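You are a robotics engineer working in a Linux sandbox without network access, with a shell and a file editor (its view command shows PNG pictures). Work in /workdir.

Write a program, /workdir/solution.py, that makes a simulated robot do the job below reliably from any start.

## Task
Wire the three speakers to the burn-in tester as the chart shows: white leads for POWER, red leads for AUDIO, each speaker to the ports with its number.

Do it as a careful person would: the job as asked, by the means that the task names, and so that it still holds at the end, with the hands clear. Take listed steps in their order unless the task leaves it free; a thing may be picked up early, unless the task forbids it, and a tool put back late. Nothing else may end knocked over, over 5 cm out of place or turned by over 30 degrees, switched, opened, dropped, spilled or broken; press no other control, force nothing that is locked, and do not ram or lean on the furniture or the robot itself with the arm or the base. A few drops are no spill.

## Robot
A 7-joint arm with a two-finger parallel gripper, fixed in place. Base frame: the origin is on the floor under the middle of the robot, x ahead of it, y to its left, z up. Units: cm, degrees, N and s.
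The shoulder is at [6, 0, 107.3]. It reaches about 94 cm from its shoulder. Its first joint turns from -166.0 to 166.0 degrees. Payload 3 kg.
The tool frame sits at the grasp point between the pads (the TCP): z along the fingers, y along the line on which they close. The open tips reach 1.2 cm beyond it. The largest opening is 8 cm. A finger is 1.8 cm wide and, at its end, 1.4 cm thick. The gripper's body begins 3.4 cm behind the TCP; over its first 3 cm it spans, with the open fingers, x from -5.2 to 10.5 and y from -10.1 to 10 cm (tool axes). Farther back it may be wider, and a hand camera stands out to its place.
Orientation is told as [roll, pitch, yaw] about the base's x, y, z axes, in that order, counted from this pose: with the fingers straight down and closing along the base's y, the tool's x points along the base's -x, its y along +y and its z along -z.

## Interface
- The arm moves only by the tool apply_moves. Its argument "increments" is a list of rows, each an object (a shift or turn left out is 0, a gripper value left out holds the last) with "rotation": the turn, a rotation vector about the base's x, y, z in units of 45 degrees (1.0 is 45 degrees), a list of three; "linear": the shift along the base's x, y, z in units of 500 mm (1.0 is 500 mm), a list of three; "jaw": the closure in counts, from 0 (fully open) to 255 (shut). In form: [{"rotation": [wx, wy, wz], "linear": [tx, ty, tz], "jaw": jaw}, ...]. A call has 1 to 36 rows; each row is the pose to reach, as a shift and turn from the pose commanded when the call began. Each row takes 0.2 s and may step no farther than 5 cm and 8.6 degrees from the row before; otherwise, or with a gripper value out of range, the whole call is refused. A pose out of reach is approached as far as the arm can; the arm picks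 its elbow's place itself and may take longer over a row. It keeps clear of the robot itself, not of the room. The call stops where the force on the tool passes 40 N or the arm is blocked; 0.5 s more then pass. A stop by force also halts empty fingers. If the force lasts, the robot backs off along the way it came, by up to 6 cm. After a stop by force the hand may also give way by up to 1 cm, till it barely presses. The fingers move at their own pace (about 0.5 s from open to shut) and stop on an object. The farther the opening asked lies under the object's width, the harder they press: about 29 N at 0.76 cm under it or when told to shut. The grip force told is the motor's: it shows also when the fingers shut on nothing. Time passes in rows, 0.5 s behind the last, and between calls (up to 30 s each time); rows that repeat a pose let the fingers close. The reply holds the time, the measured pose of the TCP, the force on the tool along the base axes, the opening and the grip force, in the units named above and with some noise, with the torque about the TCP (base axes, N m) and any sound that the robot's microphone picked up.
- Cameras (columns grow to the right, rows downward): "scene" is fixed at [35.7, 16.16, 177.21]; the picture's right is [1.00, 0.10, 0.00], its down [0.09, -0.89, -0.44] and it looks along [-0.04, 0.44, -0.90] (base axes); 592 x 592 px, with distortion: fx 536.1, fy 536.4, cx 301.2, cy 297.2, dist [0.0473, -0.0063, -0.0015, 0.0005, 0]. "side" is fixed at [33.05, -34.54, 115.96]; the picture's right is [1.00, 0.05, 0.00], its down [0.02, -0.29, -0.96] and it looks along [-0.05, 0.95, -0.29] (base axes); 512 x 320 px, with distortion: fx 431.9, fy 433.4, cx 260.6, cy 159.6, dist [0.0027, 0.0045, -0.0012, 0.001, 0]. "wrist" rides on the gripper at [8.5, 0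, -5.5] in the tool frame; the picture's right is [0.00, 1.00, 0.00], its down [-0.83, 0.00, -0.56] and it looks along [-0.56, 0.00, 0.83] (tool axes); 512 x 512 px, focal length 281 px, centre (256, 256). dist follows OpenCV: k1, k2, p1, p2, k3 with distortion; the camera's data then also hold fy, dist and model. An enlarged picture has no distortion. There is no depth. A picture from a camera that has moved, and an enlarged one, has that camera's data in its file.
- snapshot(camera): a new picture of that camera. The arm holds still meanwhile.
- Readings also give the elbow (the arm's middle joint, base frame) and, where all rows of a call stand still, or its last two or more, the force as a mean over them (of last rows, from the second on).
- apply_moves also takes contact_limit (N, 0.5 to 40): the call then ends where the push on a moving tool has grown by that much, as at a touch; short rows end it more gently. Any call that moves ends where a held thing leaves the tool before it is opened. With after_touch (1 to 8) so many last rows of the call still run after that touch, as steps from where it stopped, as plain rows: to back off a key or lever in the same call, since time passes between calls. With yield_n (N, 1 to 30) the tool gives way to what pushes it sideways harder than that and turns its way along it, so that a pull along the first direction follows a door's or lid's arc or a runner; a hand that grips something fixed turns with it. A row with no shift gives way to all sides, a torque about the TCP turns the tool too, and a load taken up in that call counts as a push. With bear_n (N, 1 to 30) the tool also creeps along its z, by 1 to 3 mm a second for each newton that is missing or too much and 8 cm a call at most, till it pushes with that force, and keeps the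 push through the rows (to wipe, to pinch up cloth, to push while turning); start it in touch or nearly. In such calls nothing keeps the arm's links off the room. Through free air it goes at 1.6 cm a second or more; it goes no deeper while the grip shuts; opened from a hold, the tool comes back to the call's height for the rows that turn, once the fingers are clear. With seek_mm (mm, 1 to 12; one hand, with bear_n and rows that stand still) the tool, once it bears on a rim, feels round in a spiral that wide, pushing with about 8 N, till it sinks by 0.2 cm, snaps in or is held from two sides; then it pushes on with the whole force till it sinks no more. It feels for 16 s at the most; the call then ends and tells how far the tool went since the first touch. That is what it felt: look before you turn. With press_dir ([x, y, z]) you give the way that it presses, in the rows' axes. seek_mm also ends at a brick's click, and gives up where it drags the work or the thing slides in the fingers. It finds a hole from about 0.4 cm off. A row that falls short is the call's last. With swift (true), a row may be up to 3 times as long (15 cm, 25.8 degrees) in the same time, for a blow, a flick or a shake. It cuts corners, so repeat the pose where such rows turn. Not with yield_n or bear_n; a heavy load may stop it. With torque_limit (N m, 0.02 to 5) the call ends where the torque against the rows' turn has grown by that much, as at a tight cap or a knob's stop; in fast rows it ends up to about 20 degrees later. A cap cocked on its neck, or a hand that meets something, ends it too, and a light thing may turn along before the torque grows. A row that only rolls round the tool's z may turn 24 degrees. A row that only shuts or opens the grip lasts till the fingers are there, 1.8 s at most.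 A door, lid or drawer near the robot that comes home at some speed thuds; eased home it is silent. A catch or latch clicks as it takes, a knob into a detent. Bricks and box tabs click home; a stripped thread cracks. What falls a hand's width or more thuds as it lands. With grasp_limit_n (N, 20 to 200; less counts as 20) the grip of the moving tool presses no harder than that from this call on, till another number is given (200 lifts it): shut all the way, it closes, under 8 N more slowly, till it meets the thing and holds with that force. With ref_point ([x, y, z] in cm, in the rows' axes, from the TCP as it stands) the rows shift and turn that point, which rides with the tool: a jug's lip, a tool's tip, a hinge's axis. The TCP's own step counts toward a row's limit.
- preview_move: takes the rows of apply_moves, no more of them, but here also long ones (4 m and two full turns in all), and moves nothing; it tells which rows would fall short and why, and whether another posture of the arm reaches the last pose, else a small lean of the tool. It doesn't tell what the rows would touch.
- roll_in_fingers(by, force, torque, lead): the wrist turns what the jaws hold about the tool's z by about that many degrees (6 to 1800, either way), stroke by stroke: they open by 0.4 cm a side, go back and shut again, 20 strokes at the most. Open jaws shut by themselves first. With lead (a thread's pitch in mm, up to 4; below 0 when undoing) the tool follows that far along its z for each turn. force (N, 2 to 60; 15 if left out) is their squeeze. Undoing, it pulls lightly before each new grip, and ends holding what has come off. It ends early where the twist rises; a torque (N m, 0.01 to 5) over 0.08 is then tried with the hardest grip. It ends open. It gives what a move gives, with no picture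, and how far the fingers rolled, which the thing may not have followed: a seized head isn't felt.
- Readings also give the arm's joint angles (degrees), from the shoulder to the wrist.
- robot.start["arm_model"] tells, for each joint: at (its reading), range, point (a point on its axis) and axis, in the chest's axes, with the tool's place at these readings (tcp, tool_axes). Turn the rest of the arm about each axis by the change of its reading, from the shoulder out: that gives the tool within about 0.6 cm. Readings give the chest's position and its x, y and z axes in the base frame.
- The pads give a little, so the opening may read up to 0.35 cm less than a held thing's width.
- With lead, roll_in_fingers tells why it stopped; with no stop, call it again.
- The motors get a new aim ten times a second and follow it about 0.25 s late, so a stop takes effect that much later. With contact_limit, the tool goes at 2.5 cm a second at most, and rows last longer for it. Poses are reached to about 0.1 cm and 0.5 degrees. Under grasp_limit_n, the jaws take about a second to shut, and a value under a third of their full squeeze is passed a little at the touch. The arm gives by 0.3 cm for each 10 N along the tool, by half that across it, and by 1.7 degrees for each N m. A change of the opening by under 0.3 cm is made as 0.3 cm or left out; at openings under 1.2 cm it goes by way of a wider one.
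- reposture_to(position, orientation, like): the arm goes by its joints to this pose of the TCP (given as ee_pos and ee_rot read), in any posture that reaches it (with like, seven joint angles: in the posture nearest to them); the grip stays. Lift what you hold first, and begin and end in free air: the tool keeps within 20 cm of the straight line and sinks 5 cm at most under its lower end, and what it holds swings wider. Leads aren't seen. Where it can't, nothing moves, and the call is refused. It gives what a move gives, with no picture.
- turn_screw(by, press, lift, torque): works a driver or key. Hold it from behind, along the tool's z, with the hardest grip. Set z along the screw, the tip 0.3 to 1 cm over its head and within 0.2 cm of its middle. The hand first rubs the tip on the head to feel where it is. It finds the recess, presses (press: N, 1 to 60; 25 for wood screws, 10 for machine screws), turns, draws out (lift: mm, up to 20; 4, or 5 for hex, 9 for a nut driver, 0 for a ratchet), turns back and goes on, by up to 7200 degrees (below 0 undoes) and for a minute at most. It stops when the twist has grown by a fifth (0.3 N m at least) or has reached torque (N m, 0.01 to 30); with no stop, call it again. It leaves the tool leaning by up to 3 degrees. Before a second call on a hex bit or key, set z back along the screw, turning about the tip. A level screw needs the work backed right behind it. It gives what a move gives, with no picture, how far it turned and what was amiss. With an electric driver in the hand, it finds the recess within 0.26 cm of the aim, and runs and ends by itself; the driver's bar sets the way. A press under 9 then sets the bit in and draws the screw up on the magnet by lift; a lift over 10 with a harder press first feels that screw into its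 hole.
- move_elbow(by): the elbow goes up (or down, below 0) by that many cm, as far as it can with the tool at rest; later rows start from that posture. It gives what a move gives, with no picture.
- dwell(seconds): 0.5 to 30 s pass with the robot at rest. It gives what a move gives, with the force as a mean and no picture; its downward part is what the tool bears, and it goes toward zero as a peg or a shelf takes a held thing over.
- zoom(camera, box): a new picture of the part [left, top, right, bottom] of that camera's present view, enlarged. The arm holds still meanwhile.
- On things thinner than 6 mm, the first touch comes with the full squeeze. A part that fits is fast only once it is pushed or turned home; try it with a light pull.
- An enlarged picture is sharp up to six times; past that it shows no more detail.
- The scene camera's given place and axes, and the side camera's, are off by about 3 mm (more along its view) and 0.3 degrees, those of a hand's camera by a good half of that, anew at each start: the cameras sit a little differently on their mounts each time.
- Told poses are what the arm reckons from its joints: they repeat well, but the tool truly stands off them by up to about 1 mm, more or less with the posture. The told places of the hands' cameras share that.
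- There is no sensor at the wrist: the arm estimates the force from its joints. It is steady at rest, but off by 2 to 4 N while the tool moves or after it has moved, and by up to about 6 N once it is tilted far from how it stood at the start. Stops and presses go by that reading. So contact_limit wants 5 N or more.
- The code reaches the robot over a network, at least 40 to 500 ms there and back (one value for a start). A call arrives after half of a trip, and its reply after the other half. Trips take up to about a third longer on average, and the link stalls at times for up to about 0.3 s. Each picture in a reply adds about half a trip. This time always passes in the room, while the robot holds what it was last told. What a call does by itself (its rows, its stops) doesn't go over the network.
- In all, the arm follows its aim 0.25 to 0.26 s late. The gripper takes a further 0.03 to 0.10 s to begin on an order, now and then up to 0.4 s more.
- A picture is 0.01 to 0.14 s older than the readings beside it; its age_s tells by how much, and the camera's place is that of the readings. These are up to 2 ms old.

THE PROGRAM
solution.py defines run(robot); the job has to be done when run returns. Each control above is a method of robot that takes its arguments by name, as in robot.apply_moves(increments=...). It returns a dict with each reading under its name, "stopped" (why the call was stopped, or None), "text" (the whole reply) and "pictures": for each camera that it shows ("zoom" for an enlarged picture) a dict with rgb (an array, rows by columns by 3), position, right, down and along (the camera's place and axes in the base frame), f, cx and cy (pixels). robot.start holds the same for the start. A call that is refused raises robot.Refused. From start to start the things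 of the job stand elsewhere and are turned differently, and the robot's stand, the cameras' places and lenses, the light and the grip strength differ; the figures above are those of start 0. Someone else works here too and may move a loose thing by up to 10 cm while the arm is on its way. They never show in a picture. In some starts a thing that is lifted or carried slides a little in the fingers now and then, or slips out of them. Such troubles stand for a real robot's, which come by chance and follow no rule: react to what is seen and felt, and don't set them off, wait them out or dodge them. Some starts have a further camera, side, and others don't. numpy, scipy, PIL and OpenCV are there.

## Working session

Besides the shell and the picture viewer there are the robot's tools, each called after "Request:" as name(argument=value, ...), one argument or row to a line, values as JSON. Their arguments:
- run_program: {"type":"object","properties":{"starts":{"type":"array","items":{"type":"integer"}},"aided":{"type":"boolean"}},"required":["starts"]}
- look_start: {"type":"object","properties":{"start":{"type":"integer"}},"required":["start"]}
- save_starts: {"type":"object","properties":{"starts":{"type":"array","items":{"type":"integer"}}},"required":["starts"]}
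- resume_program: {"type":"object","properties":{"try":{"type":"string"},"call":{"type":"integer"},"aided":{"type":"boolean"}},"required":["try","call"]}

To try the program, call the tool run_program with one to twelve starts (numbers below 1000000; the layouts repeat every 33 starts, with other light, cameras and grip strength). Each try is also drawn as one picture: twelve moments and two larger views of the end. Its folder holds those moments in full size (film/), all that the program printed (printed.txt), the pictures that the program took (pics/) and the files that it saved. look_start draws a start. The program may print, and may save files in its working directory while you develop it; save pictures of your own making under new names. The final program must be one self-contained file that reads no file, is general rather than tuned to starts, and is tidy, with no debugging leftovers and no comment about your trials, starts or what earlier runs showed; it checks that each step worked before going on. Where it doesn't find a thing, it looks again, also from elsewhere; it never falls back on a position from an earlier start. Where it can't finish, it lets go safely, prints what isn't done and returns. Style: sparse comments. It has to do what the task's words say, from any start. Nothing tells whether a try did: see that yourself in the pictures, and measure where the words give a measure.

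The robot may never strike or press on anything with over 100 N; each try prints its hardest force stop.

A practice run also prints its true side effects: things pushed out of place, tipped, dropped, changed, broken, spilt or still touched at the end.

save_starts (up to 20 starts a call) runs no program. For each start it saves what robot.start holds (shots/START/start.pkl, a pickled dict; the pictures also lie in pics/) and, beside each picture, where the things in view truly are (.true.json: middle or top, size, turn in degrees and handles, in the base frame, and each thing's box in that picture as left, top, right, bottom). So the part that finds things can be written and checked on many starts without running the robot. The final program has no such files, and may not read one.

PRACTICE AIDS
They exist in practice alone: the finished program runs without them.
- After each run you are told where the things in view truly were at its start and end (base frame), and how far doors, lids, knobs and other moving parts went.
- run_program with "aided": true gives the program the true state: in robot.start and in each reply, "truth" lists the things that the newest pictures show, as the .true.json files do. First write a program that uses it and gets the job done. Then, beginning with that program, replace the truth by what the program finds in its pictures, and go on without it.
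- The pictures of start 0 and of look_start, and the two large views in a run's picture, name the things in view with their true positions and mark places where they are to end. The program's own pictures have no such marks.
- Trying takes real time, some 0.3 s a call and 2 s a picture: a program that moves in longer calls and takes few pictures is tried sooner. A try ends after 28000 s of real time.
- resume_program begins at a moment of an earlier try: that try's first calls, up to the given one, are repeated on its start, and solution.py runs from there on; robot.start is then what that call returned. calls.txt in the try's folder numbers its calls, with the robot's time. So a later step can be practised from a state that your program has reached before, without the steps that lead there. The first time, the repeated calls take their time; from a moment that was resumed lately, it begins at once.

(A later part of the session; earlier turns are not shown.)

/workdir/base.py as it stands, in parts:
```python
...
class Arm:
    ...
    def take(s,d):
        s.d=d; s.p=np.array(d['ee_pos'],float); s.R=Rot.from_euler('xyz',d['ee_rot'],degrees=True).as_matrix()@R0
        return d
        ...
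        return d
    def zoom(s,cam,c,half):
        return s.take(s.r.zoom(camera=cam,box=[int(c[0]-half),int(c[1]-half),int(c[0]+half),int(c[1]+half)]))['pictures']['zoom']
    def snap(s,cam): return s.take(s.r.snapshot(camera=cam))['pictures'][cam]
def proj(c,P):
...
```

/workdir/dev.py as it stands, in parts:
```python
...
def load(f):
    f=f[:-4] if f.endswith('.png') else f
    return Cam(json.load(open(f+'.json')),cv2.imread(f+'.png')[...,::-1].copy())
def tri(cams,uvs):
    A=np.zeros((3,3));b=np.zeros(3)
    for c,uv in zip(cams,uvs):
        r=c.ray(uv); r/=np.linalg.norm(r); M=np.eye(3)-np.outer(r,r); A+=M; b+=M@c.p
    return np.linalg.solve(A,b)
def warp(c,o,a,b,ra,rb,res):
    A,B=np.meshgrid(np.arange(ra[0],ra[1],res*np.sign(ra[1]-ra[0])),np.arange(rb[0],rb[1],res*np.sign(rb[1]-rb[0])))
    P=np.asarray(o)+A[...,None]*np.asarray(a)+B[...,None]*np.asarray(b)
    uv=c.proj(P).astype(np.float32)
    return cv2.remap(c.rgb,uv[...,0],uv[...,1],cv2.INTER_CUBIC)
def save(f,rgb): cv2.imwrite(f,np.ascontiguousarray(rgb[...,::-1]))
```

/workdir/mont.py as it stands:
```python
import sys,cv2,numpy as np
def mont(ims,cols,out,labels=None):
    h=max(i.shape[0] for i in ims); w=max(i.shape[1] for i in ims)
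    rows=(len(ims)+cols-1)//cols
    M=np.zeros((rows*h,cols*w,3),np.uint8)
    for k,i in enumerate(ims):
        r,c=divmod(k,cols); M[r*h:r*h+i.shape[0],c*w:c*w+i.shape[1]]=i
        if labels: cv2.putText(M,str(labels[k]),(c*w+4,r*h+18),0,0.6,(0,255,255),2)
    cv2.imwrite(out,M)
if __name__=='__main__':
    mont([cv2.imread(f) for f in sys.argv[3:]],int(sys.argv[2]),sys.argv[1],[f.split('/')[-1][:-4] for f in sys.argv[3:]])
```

Request:
run_program(
  starts=[0],
  aided=true,
)

```text
start 0: the program crashed; ended at 3 s after 2 calls; force stops 0; side effects: none; picture: runs/003_start0/film.png
truly, at the start (base frame, cm): white power lead middle [31.3, 61.5, 74.2]; wide white plug middle [19.3, 70.8, 74.4], turned 53.0 degrees; slim white plug middle [43.2, 52.3, 74.4], turned -128.0 degrees; red audio lead middle [40.1, 48.9, 74.6]; red plug middle [38.4, 64.1, 74.6], turned -169.0 degrees; red plug middle [43.1, 33.7, 74.5], turned 12.0 degrees; white power lead middle [18.5, 58.0, 74.2]; wide white plug middle [9.8, 70.4, 74.4], turned 35.0 degrees; slim white plug middle [27.1, 45.7, 74.4], turned -145.0 degrees; red audio lead middle [44.5, 53.6, 74.2]; red plug middle [35.0, 65.8, 74.5], turned 38.0 degrees; red plug middle [53.9, 41.5, 74.5], turned -142.0 degrees; white power lead middle [29.4, 69.0, 74.2]; wide white plug middle [19.6, 80.5, 74.4], turned 40.0 degrees; slim white plug middle [39.0, 57.5, 74.4], turned -140.0 degrees; red audio lead middle [43.8, 43.2, 74.4]
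truly, at the end (base frame, cm): white power lead middle [31.3, 61.5, 74.2]; wide white plug middle [19.3, 70.8, 74.4], turned 53.0 degrees; slim white plug middle [43.2, 52.3, 74.4], turned -128.0 degrees; red audio lead middle [40.1, 48.9, 74.6]; red plug middle [38.4, 64.1, 74.6], turned -169.0 degrees; red plug middle [43.1, 33.7, 74.5], turned 12.0 degrees; white power lead middle [18.5, 58.0, 74.2]; wide white plug middle [9.8, 70.4, 74.4], turned 35.0 degrees; slim white plug middle [27.1, 45.7, 74.4], turned -145.0 degrees; red audio lead middle [44.5, 53.6, 74.2]; red plug middle [35.0, 65.8, 74.5], turned 38.0 degrees; red plug middle [53.9, 41.5, 74.5], turned -142.0 degrees; white power lead middle [29.4, 69.0, 74.2]; wide white plug middle [19.6, 80.5, 74.4], turned 40.0 degrees; slim white plug middle [39.0, 57.5, 74.4], turned -140.0 degrees; red audio lead middle [43.8, 43.2, 74.4]
/workdir/runs/003_start0 ['.link', 'solution.py', 'printed.txt', 'pics'] True
go [ 32.9  53.4 104. ] err [-0.04  0.01  0.02] [-0.1 -0.1 -0.1] F [-0.8, -1.6, 0.3] w 8.0 0.0 None t 2.8 []
time_s: 2.8
ee_pos: [32.86, 53.41, 104.02]
ee_rot: [-0.1, 0.0, 44.9]
force: [-0.8, -1.6, 0.3]
wrist_torque: [0.01, -0.11, 0.0]
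grip_width: 8.0
grasp_force: 0.0
joint angles: [38.1, 11.3, 26.7, 110.1, -5.9, 60.0, 22.4]
elbow: [14.29, 11.18, 136.8]
joints allow a turn about the tool's z of: [100.0, -260.0]
chest position: [-0.0, -0.01, 107.3]
chest axes: [[1.0, 0.0001, 0.0], [-0.0001, 1.0, 0.0], [0.0, 0.0, 1.0]]
dict_keys(['stopped', 'text', 'time_s', 'ee_pos', 'ee_rot', 'force', 'wrist_torque', 'grip_width', 'grasp_force', 'joint angles', 'elbow', "joints allow a turn about the tool's z of", 'chest position', 'chest axes', 'truth', 'pictures'])
Traceback (most recent call last):
  File "solution.py", line 39, in run
    a.snap('wrist'); a.snap('scene'); s=a.snap('side')
    ~~~~~~^^^^^^^^^
  File "solution.py", line 29, in snap
    def snap(s,cam): return s.take(s.r.snapshot(camera=cam))['pictures'][cam]
                            ~~~~~~^^^^^^^^^^^^^^^^^^^^^^^^^^
  File "solution.py", line 11, in take
    s.d=d; s.p=np.array(d['ee_pos'],float); s.R=Rot.from_euler('xyz',d['ee_rot'],degrees=True).as_matrix()@R0
                        ~^^^^^^^^^^
KeyError: 'ee_pos'
```

```bash
cd /workdir; python3 - <<'E'
s=open('base.py').read()
s=s.replace("s.take(s.r.zoom(camera=cam,box=[int(c[0]-half),int(c[1]-half),int(c[0]+half),int(c[1]+half)]))","s.r.zoom(camera=cam,box=[int(c[0]-half),int(c[1]-half),int(c[0]+half),int(c[1]+half)])").replace("s.take(s.r.snapshot(camera=cam))","s.r.snapshot(camera=cam)")
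s=s.replace("""    def zoom(s,cam,c,half):
""","""    def zoom(s,cam,c,half):
        H,W=s.r.start['pictures'][cam]['rgb'].shape[:2]; c=np.clip(c,half,[W-half,H-half])
""")
t=open('solution.py').read(); t=t[t.index('def run'):]
open('base.py','w').write(s); open('solution.py','w').write(s+t)
E
```

```text
(no output)
```

Request:
run_program(
  starts=[0],
)

```text
start 0: the program ran to its end; ended at 32 s after 45 calls; force stops 0; side effects: none; picture: runs/004_start0/film.png
truly, at the start (base frame, cm): white power lead middle [31.3, 61.5, 74.2]; wide white plug middle [19.3, 70.8, 74.4], turned 53.0 degrees; slim white plug middle [43.2, 52.3, 74.4], turned -128.0 degrees; red audio lead middle [40.1, 48.9, 74.6]; red plug middle [38.4, 64.1, 74.6], turned -169.0 degrees; red plug middle [43.1, 33.7, 74.5], turned 12.0 degrees; white power lead middle [18.5, 58.0, 74.2]; wide white plug middle [9.8, 70.4, 74.4], turned 35.0 degrees; slim white plug middle [27.1, 45.7, 74.4], turned -145.0 degrees; red audio lead middle [44.5, 53.6, 74.2]; red plug middle [35.0, 65.8, 74.5], turned 38.0 degrees; red plug middle [53.9, 41.5, 74.5], turned -142.0 degrees; white power lead middle [29.4, 69.0, 74.2]; wide white plug middle [19.6, 80.5, 74.4], turned 40.0 degrees; slim white plug middle [39.0, 57.5, 74.4], turned -140.0 degrees; red audio lead middle [43.8, 43.2, 74.4]
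truly, at the end (base frame, cm): white power lead middle [31.3, 61.5, 74.2]; wide white plug middle [19.3, 70.8, 74.4], turned 53.0 degrees; slim white plug middle [43.2, 52.3, 74.4], turned -128.0 degrees; red audio lead middle [40.1, 48.9, 74.6]; red plug middle [38.4, 64.1, 74.6], turned -169.0 degrees; red plug middle [43.1, 33.7, 74.5], turned 12.0 degrees; white power lead middle [18.5, 58.0, 74.2]; wide white plug middle [9.8, 70.4, 74.4], turned 35.0 degrees; slim white plug middle [27.1, 45.7, 74.4], turned -145.0 degrees; red audio lead middle [44.5, 53.6, 74.2]; red plug middle [35.0, 65.8, 74.5], turned 38.0 degrees; red plug middle [53.9, 41.5, 74.5], turned -142.0 degrees; white power lead middle [29.4, 69.0, 74.2]; wide white plug middle [19.6, 80.5, 74.4], turned 40.0 degrees; slim white plug middle [39.0, 57.5, 74.4], turned -140.0 degrees; red audio lead middle [43.8, 43.2, 74.4]
es: [38.1, 11.2, 26.7, 110.3, -6.0, 59.7, 22.3]
elbow: [14.19, 11.18, 136.9]
joints allow a turn about the tool's z of: [100.0, -260.0]
chest position: [-0.0, -0.01, 107.3]
chest axes: [[1.0, 0.0, 0.0], [0.0, 1.0, 0.0], [0.0, 0.0, 1.0]]
dict_keys(['stopped', 'text', 'time_s', 'ee_pos', 'ee_rot', 'force', 'wrist_torque', 'grip_width', 'grasp_force', 'joint angles', 'elbow', "joints allow a turn about the tool's z of", 'chest position', 'chest axes', 'pictures'])
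go [34.31 54.81 84.  ] err [-0.05 -0.02  0.03] [0.1 0.2 0.1] F [-0.9, 0.5, -0.3] w 8.0 0.0 None t 5.1 []
go [27.24 61.89 84.  ] err [-0.01 -0.04  0.  ] [0.1 0.2 0.1] F [-0.3, -1.1, -0.3] w 8.0 0.0 None t 7.1 []
go [41.39 47.74 84.  ] err [-0.02 -0.01  0.04] [0.1 0.3 0.1] F [0.1, 0.6, 0.4] w 8.0 0.1 None t 9.3 []
go [32.9 53.4 94. ] err [-0.04 -0.07  0.04] [0. 0. 0.] F [0.1, -1.6, 0.2] w 8.0 0.0 None t 11.5 []
go [19.3 70.8 89.4] err [-0.05 -0.06 -0.02] [0. 0. 0.] F [-0.8, -1.9, 0.7] w 8.0 0.0 None t 13.6 []
go [19.3 70.8 79.4] err [ 0.02 -0.03  0.  ] [0. 0. 0.] F [-0.6, -1.8, 0.0] w 8.0 0.0 None t 15.0 []
go [19.3 70.8 89.4] err [-0.02 -0.04  0.04] [0. 0. 0.] F [-0.6, -1.0, 0.1] w 8.0 0.1 None t 16.7 []
go [ 9.8 70.4 89.4] err [-0.02 -0.04  0.01] [0. 0. 0.] F [1.5, -1.7, 0.6] w 8.0 0.0 None t 18.2 []
go [ 9.8 70.4 79.4] err [-0.05 -0.03 -0.02] [0. 0. 0.] F [0.1, -1.4, 0.7] w 8.0 0.0 None t 19.6 []
go [ 9.8 70.4 89.4] err [ 0.02 -0.02  0.04] [ 0.   0.  -0.1] F [-0.1, -0.3, 1.1] w 8.0 0.1 None t 21.3 []
go [27.1 45.7 89.4] err [-0.04 -0.02 -0.02] [ 0.1  0.1 -0. ] F [-1.1, -0.5, -0.1] w 8.0 0.0 None t 23.5 []
go [27.1 45.7 79.4] err [-0.05 -0.02 -0.01] [0. 0. 0.] F [0.5, -1.4, 0.5] w 8.0 0.0 None t 24.9 []
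go [27.1 45.7 89.4] err [-0.05 -0.05  0.01] [0. 0. 0.] F [0.9, -1.6, -0.2] w 8.0 0.1 None t 26.5 []
go [53.9 41.5 89.5] err [ 0.02 -0.04  0.02] [-0.1  0.1 -0. ] F [-0.8, -1.6, -0.8] w 8.0 0.0 None t 28.7 []
go [53.9 41.5 79.5] err [-0.05  0.04  0.03] [0. 0. 0.] F [-0.7, -1.2, 0.8] w 8.0 0.0 None t 30.1 []
go [53.9 41.5 89.5] err [-0.01 -0.02  0.02] [0. 0. 0.] F [-0.5, -0.5, 0.1] w 8.0 0.0 None t 31.7 []
time_s: 31.7
ee_pos: [53.89, 41.48, 89.52]
ee_rot: [0.0, 0.0, 45.0]
force: [-0.5, -0.5, 0.1]
wrist_torque: [0.02, 0.0, 0.1]
grip_width: 8.0
grasp_force: 0.0
joint angles: [22.4, 28.6, 19.9, 108.1, -13.2, 45.6, 4.4]
elbow: [25.2, 10.98, 131.29]
joints allow a turn about the tool's z of: [150.0, -240.0]
chest position: [-0.0, -0.01, 107.3]
chest axes: [[1.0, 0.0, 0.0], [0.0, 1.0, 0.0], [0.0, 0.0, 1.0]]
```

```bash
cd /workdir; ls runs/004_start0 runs/004_start0/pics; cat runs/004_start0/calls.txt | head -20; cd runs/004_start0/pics; python3 ../../../mont.py ../../../v/a.png 4 $(ls *.png | head -17 | tail -16)
```

```text
runs/004_start0:
calls.txt
film
film.png
pics
printed.txt
solution.py

runs/004_start0/pics:
000_scene.json
000_scene.png
000_side.json
000_side.png
000_wrist.json
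000_wrist.png
002_wrist.json
002_wrist.png
003_scene.json
003_scene.png
004_side.json
004_side.png
005_zoom.json
005_zoom.png
007_wrist.json
007_wrist.png
008_zoom.json
008_zoom.png
009_zoom.json
009_zoom.png
010_zoom.json
010_zoom.png
012_wrist.json
012_wrist.png
013_zoom.json
013_zoom.png
014_zoom.json
014_zoom.png
015_zoom.json
015_zoom.png
018_wrist.json
018_wrist.png
019_zoom.json
019_zoom.png
020_zoom.json
020_zoom.png
021_zoom.json
021_zoom.png
026_wrist.json
026_wrist.png
027_zoom.json
027_zoom.png
028_zoom.json
028_zoom.png
032_wrist.json
032_wrist.png
033_zoom.json
033_zoom.png
034_zoom.json
034_zoom.png
039_wrist.json
039_wrist.png
040_zoom.json
040_zoom.png
041_zoom.json
041_zoom.png
046_wrist.json
046_wrist.png
047_zoom.json
047_zoom.png
048_zoom.json
048_zoom.png
1 2.9 s apply_moves
2 3.0 s snapshot
3 3.1 s snapshot
4 3.2 s snapshot
5 3.3 s zoom
6 5.1 s apply_moves
7 5.2 s snapshot
8 5.3 s zoom
9 5.4 s zoom
10 5.5 s zoom
11 7.1 s apply_moves
12 7.1 s snapshot
13 7.2 s zoom
14 7.4 s zoom
15 7.5 s zoom
16 9.3 s apply_moves
17 9.4 s snapshot
18 9.5 s zoom
19 9.6 s zoom
20 9.7 s zoom
```

View /workdir/v/a.png

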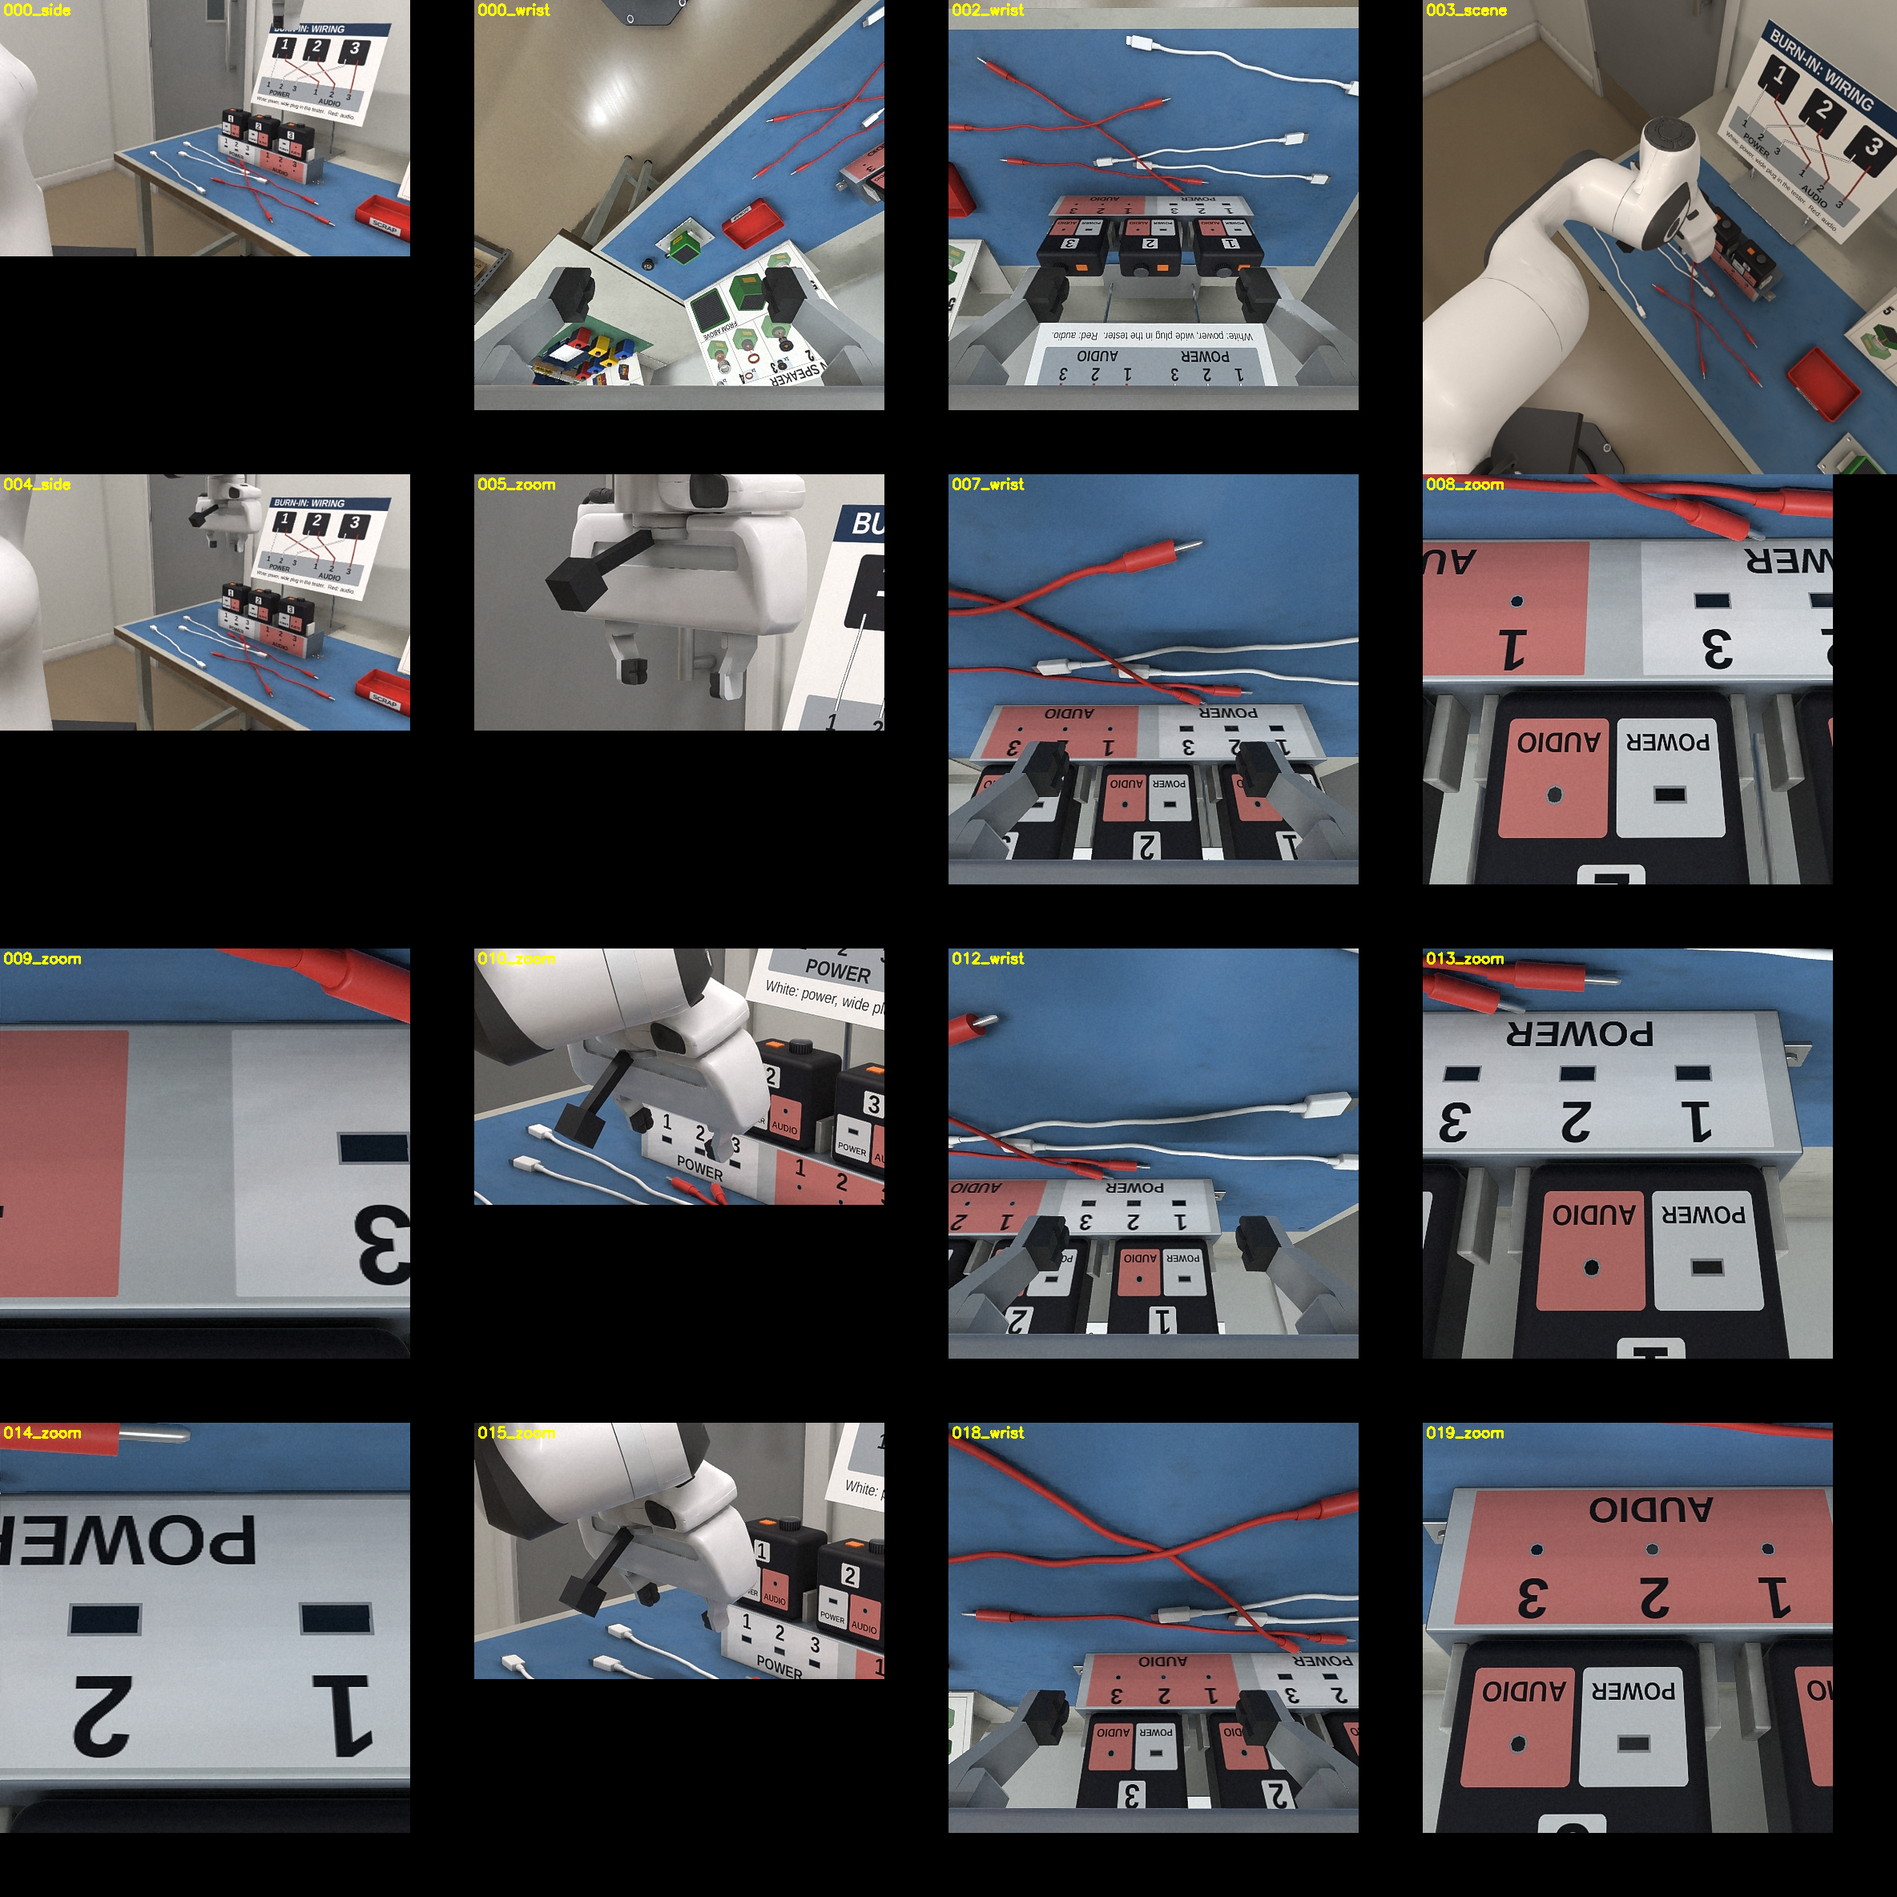

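```bash
cd /workdir; cd runs/004_start0/pics; python3 ../../../mont.py ../../../v/a.png 3 026_wrist.png 027_zoom.png 033_zoom.png 040_zoom.png 047_zoom.png 048_zoom.png; cat 027_zoom.json; echo; cat 026_wrist.json; cat ../calls.txt | tail -25
```

```text
{"position": [13.33, 64.71, 84.98], "right": [-0.7067, 0.7076, 0.0002], "down": [0.5862, 0.5853, 0.5602], "along": [0.3963, 0.396, -0.8283], "f": 1026.5, "cx": 252.3, "cy": 171.9, "age_s": 0.138}
{"position": [13.34, 64.71, 84.98], "right": [-0.7067, 0.7075, 0.0002], "down": [0.5862, 0.5854, 0.5601], "along": [0.3963, 0.3959, -0.8284], "f": 280.7, "cx": 256.0, "cy": 256.0, "age_s": 0.138}21 11.5 s apply_moves
22 13.6 s apply_moves
23 15.0 s apply_moves
24 15.1 s snapshot
25 15.2 s zoom
26 15.3 s zoom
27 16.7 s apply_moves
28 18.2 s apply_moves
29 19.6 s apply_moves
30 19.7 s snapshot
31 19.8 s zoom
32 19.9 s zoom
33 21.3 s apply_moves
34 23.5 s apply_moves
35 24.9 s apply_moves
36 24.9 s snapshot
37 25.0 s zoom
38 25.1 s zoom
39 26.5 s apply_moves
40 28.7 s apply_moves
41 30.1 s apply_moves
42 30.1 s snapshot
43 30.2 s zoom
44 30.3 s zoom
45 31.7 s apply_moves
```

View /workdir/v/a.png

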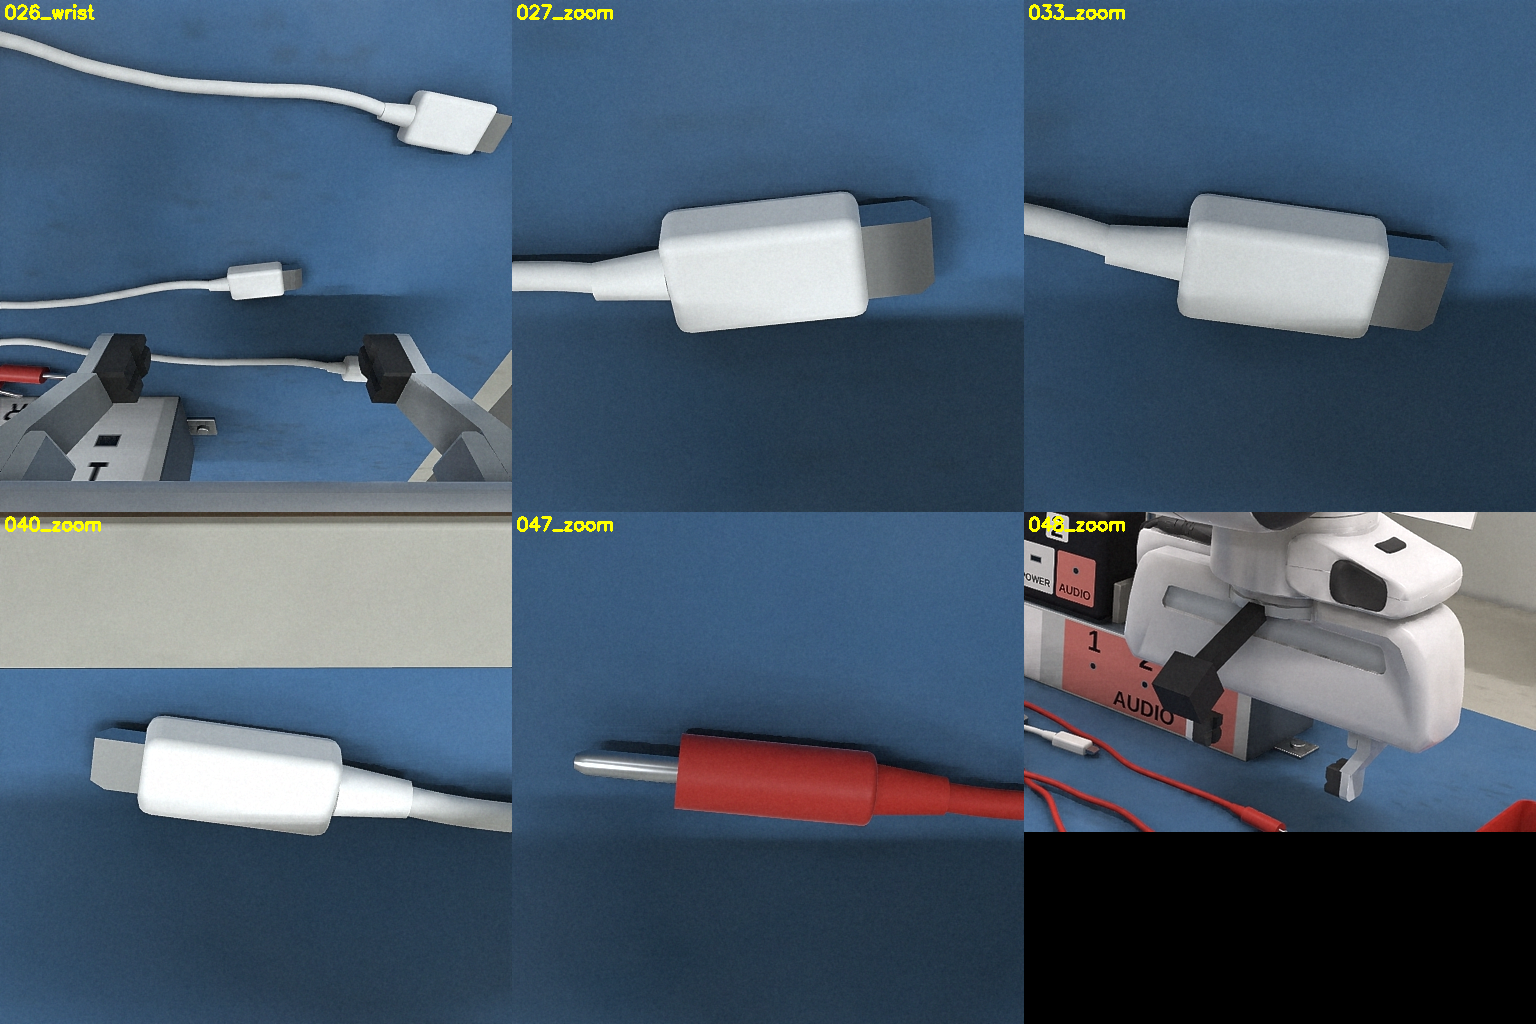

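```bash
cd /workdir; cat > m1.py <<'E'
from dev import *
from mont import mont
d='runs/004_start0/pics/'
for n in ('007_wrist','008_zoom','012_wrist','013_zoom','014_zoom','018_wrist','019_zoom','020_zoom'):
    c=load(d+n); g=c.rgb.astype(float).mean(2)
    m=(g<cv2.medianBlur(g.astype(np.uint8),31 if 'zoom' in n else 15)*0.55).astype(np.uint8)
    N,L,S,C=cv2.connectedComponentsWithStats(m)
    print(n,[(round(C[i,0],1),round(C[i,1],1),S[i,2],S[i,3]) for i in range(1,N) if S[i,4]>0.7*S[i,2]*S[i,3] and S[i,4]>12 and 0.8<S[i,2]/S[i,3]<3.5].__repr__().replace('np.float64','').replace('np.int32','').replace('(','').replace('))','|').replace(')',''))
E
python3 m1.py
```

```text
007_wrist [46.5, 151.0, 9, 3|, 296.6, 317.0, 17, 7|, 352.9, 317.0, 18, 7|, 409.2, 316.9, 19, 7|, 89.0, 318.0, 5, 5|, 145.1, 317.6, 5, 4|, 201.2, 317.5, 5, 4|, 219.8, 411.8, 7, 7|, 276.0, 411.5, 15, 6|, 385.5, 411.3, 6, 7|]
008_zoom [374.8, 157.3, 16, 17|, 491.1, 156.8, 17, 17|, 347.8, 157.6, 16, 17|, 117.2, 158.3, 15, 13|, 504.4, 196.4, 15, 8|, 350.2, 273.6, 5, 4|, 164.4, 399.7, 17, 20|, 308.3, 399.4, 38, 16|, 235.7, 504.4, 44, 13|]
012_wrist [174.6, 317.9, 18, 7|, 230.9, 317.8, 17, 7|, 287.1, 317.1, 17, 7|, 79.2, 317.9, 5, 5|, 237.7, 412.1, 7, 7|, 294.0, 412.0, 15, 7|, 128.3, 412.5, 16, 6|]
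013_zoom [323.1, 155.0, 16, 17|, 351.2, 155.1, 15, 17|, 34.3, 156.4, 16, 17|, 63.0, 155.7, 17, 17|, 179.2, 156.1, 15, 17|, 206.6, 155.8, 16, 17|, 210.6, 397.8, 18, 20|, 354.9, 397.5, 37, 16|]
014_zoom []
018_wrist [476.2, 316.2, 20, 7|, 268.0, 317.2, 5, 5|, 324.2, 316.8, 5, 5|, 420.0, 316.9, 19, 7|, 211.4, 317.5, 6, 4|, 225.5, 363.9, 6, 3|, 202.5, 412.2, 6, 7|, 259.0, 412.0, 15, 7|, 368.7, 411.4, 7, 7|]
019_zoom [286.1, 157.5, 15, 13|, 430.5, 157.2, 15, 13|, 142.1, 158.3, 15, 13|, 118.9, 400.6, 18, 20|, 263.0, 400.3, 37, 16|]
020_zoom [25.0, 371.2, 14, 17|]
```

```bash
cd /workdir; cat > m2.py <<'E'
from dev import *
from mont import mont
d='runs/004_start0/pics/'
a,b,c=[load(d+n) for n in ('007_wrist','012_wrist','018_wrist')]
P={'P3':tri([a,b,c],[[296.6,317],[174.6,317.9],[420,316.9]]),'P2':tri([a,b,c],[[352.9,317],[230.9,317.8],[476.2,316.2]]),'P1':tri([a,b],[[409.2,316.9],[287.1,317.1]]),
'A1':tri([a,b,c],[[201.2,317.5],[79.2,317.9],[324.2,316.8]]),'A2':tri([a,c],[[145.1,317.6],[268,317.2]]),'A3':tri([a,c],[[89,318],[211.4,317.5]]),
's2a':tri([a,c],[[219.8,411.8],[368.7,411.4]]),'s2p':tri([a,b],[[276,411.5],[128.3,412.5]]),'s1a':tri([a,b],[[385.5,411.3],[237.7,412.1]])}
o=(P['P3']+P['A1'])/2; r=P['A3']-P['P1']; r[2]=0; r/=np.linalg.norm(r); z=np.array([0,0,1.]); f=np.cross(z,r); o[2]=74
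print(o,r)
for k,v in P.items(): print(k,v,np.array([r,f,z])@(v-o))
ims=[warp(load(d+n),o,r,z,(-19,19),(17,-1),0.025) for n in ('008_zoom','013_zoom','019_zoom')]
M=np.zeros_like(ims[0])
for i in ims: M=np.where(i.max(2,keepdims=True)>0,i,M)
M2=warp(load(d+'002_wrist'),o,r,z,(-19,19),(17,-1),0.025)
M=np.vstack([M,M2])
for x in range(-19,19): cv2.line(M,(int((x+19)*40),0),(int((x+19)*40),12),(255,255,0)); cv2.putText(M,str(x),(int((x+19)*40),24),0,.4,(255,255,0))
for y in range(-1,17): cv2.line(M,(0,int((17-y)*40)),(12,int((17-y)*40)),(255,255,0)); cv2.putText(M,str(y),(14,int((17-y)*40)),0,.4,(255,255,0))
save('v/a.png',M)
ims=[]
for n,p,y,zt in (('027_zoom',[19.3,70.8],53,74.9),('040_zoom',[27.1,45.7],-145,74.8),('047_zoom',[53.9,41.5],-142,74.5)):
  for zz in (zt,74.45+(0.225 if n<'03' else 0.1 if n<'045' else 0.05)):
    u=np.array([-np.sin(np.radians(y)),np.cos(np.radians(y)),0]); M=warp(load(d+n),np.r_[p,zz],u,np.cross(z,u),(-3.5,3.5),(1.5,-1.5),0.01)
    for x in range(0,700,10): cv2.line(M,(x,0),(x,14 if x%50==0 else 6),(255,255,0))
    for x in range(0,300,10): cv2.line(M,(0,x),(14 if x%50==0 else 6,x),(255,255,0))
    ims.append(M[...,::-1])
mont(ims,2,'v/b.png')
E
python3 m2.py
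```

```text
[42.89 62.59 74.  ] [ 0.71 -0.71  0.  ]
P3 [40.12 65.33 76.98] [-3.89 -0.02  2.98]
P2 [36.86 68.55 76.99] [-8.48 -0.05  2.99]
P1 [33.64 71.81 76.97] [-13.06  -0.02   2.97]
A1 [45.66 59.86 76.94] [3.89 0.02 2.94]
A2 [48.8  56.53 77.01] [ 8.47 -0.11  3.01]
A3 [52.12 53.34 76.98] [13.06 -0.02  2.98]
s2a [44.18 61.17 83.77] [ 1.92 -0.1   9.77]
s2p [41.67 64.01 83.73] [-1.87  0.14  9.73]
s1a [36.35 69.17 83.75] [-9.27  0.03  9.75]
```

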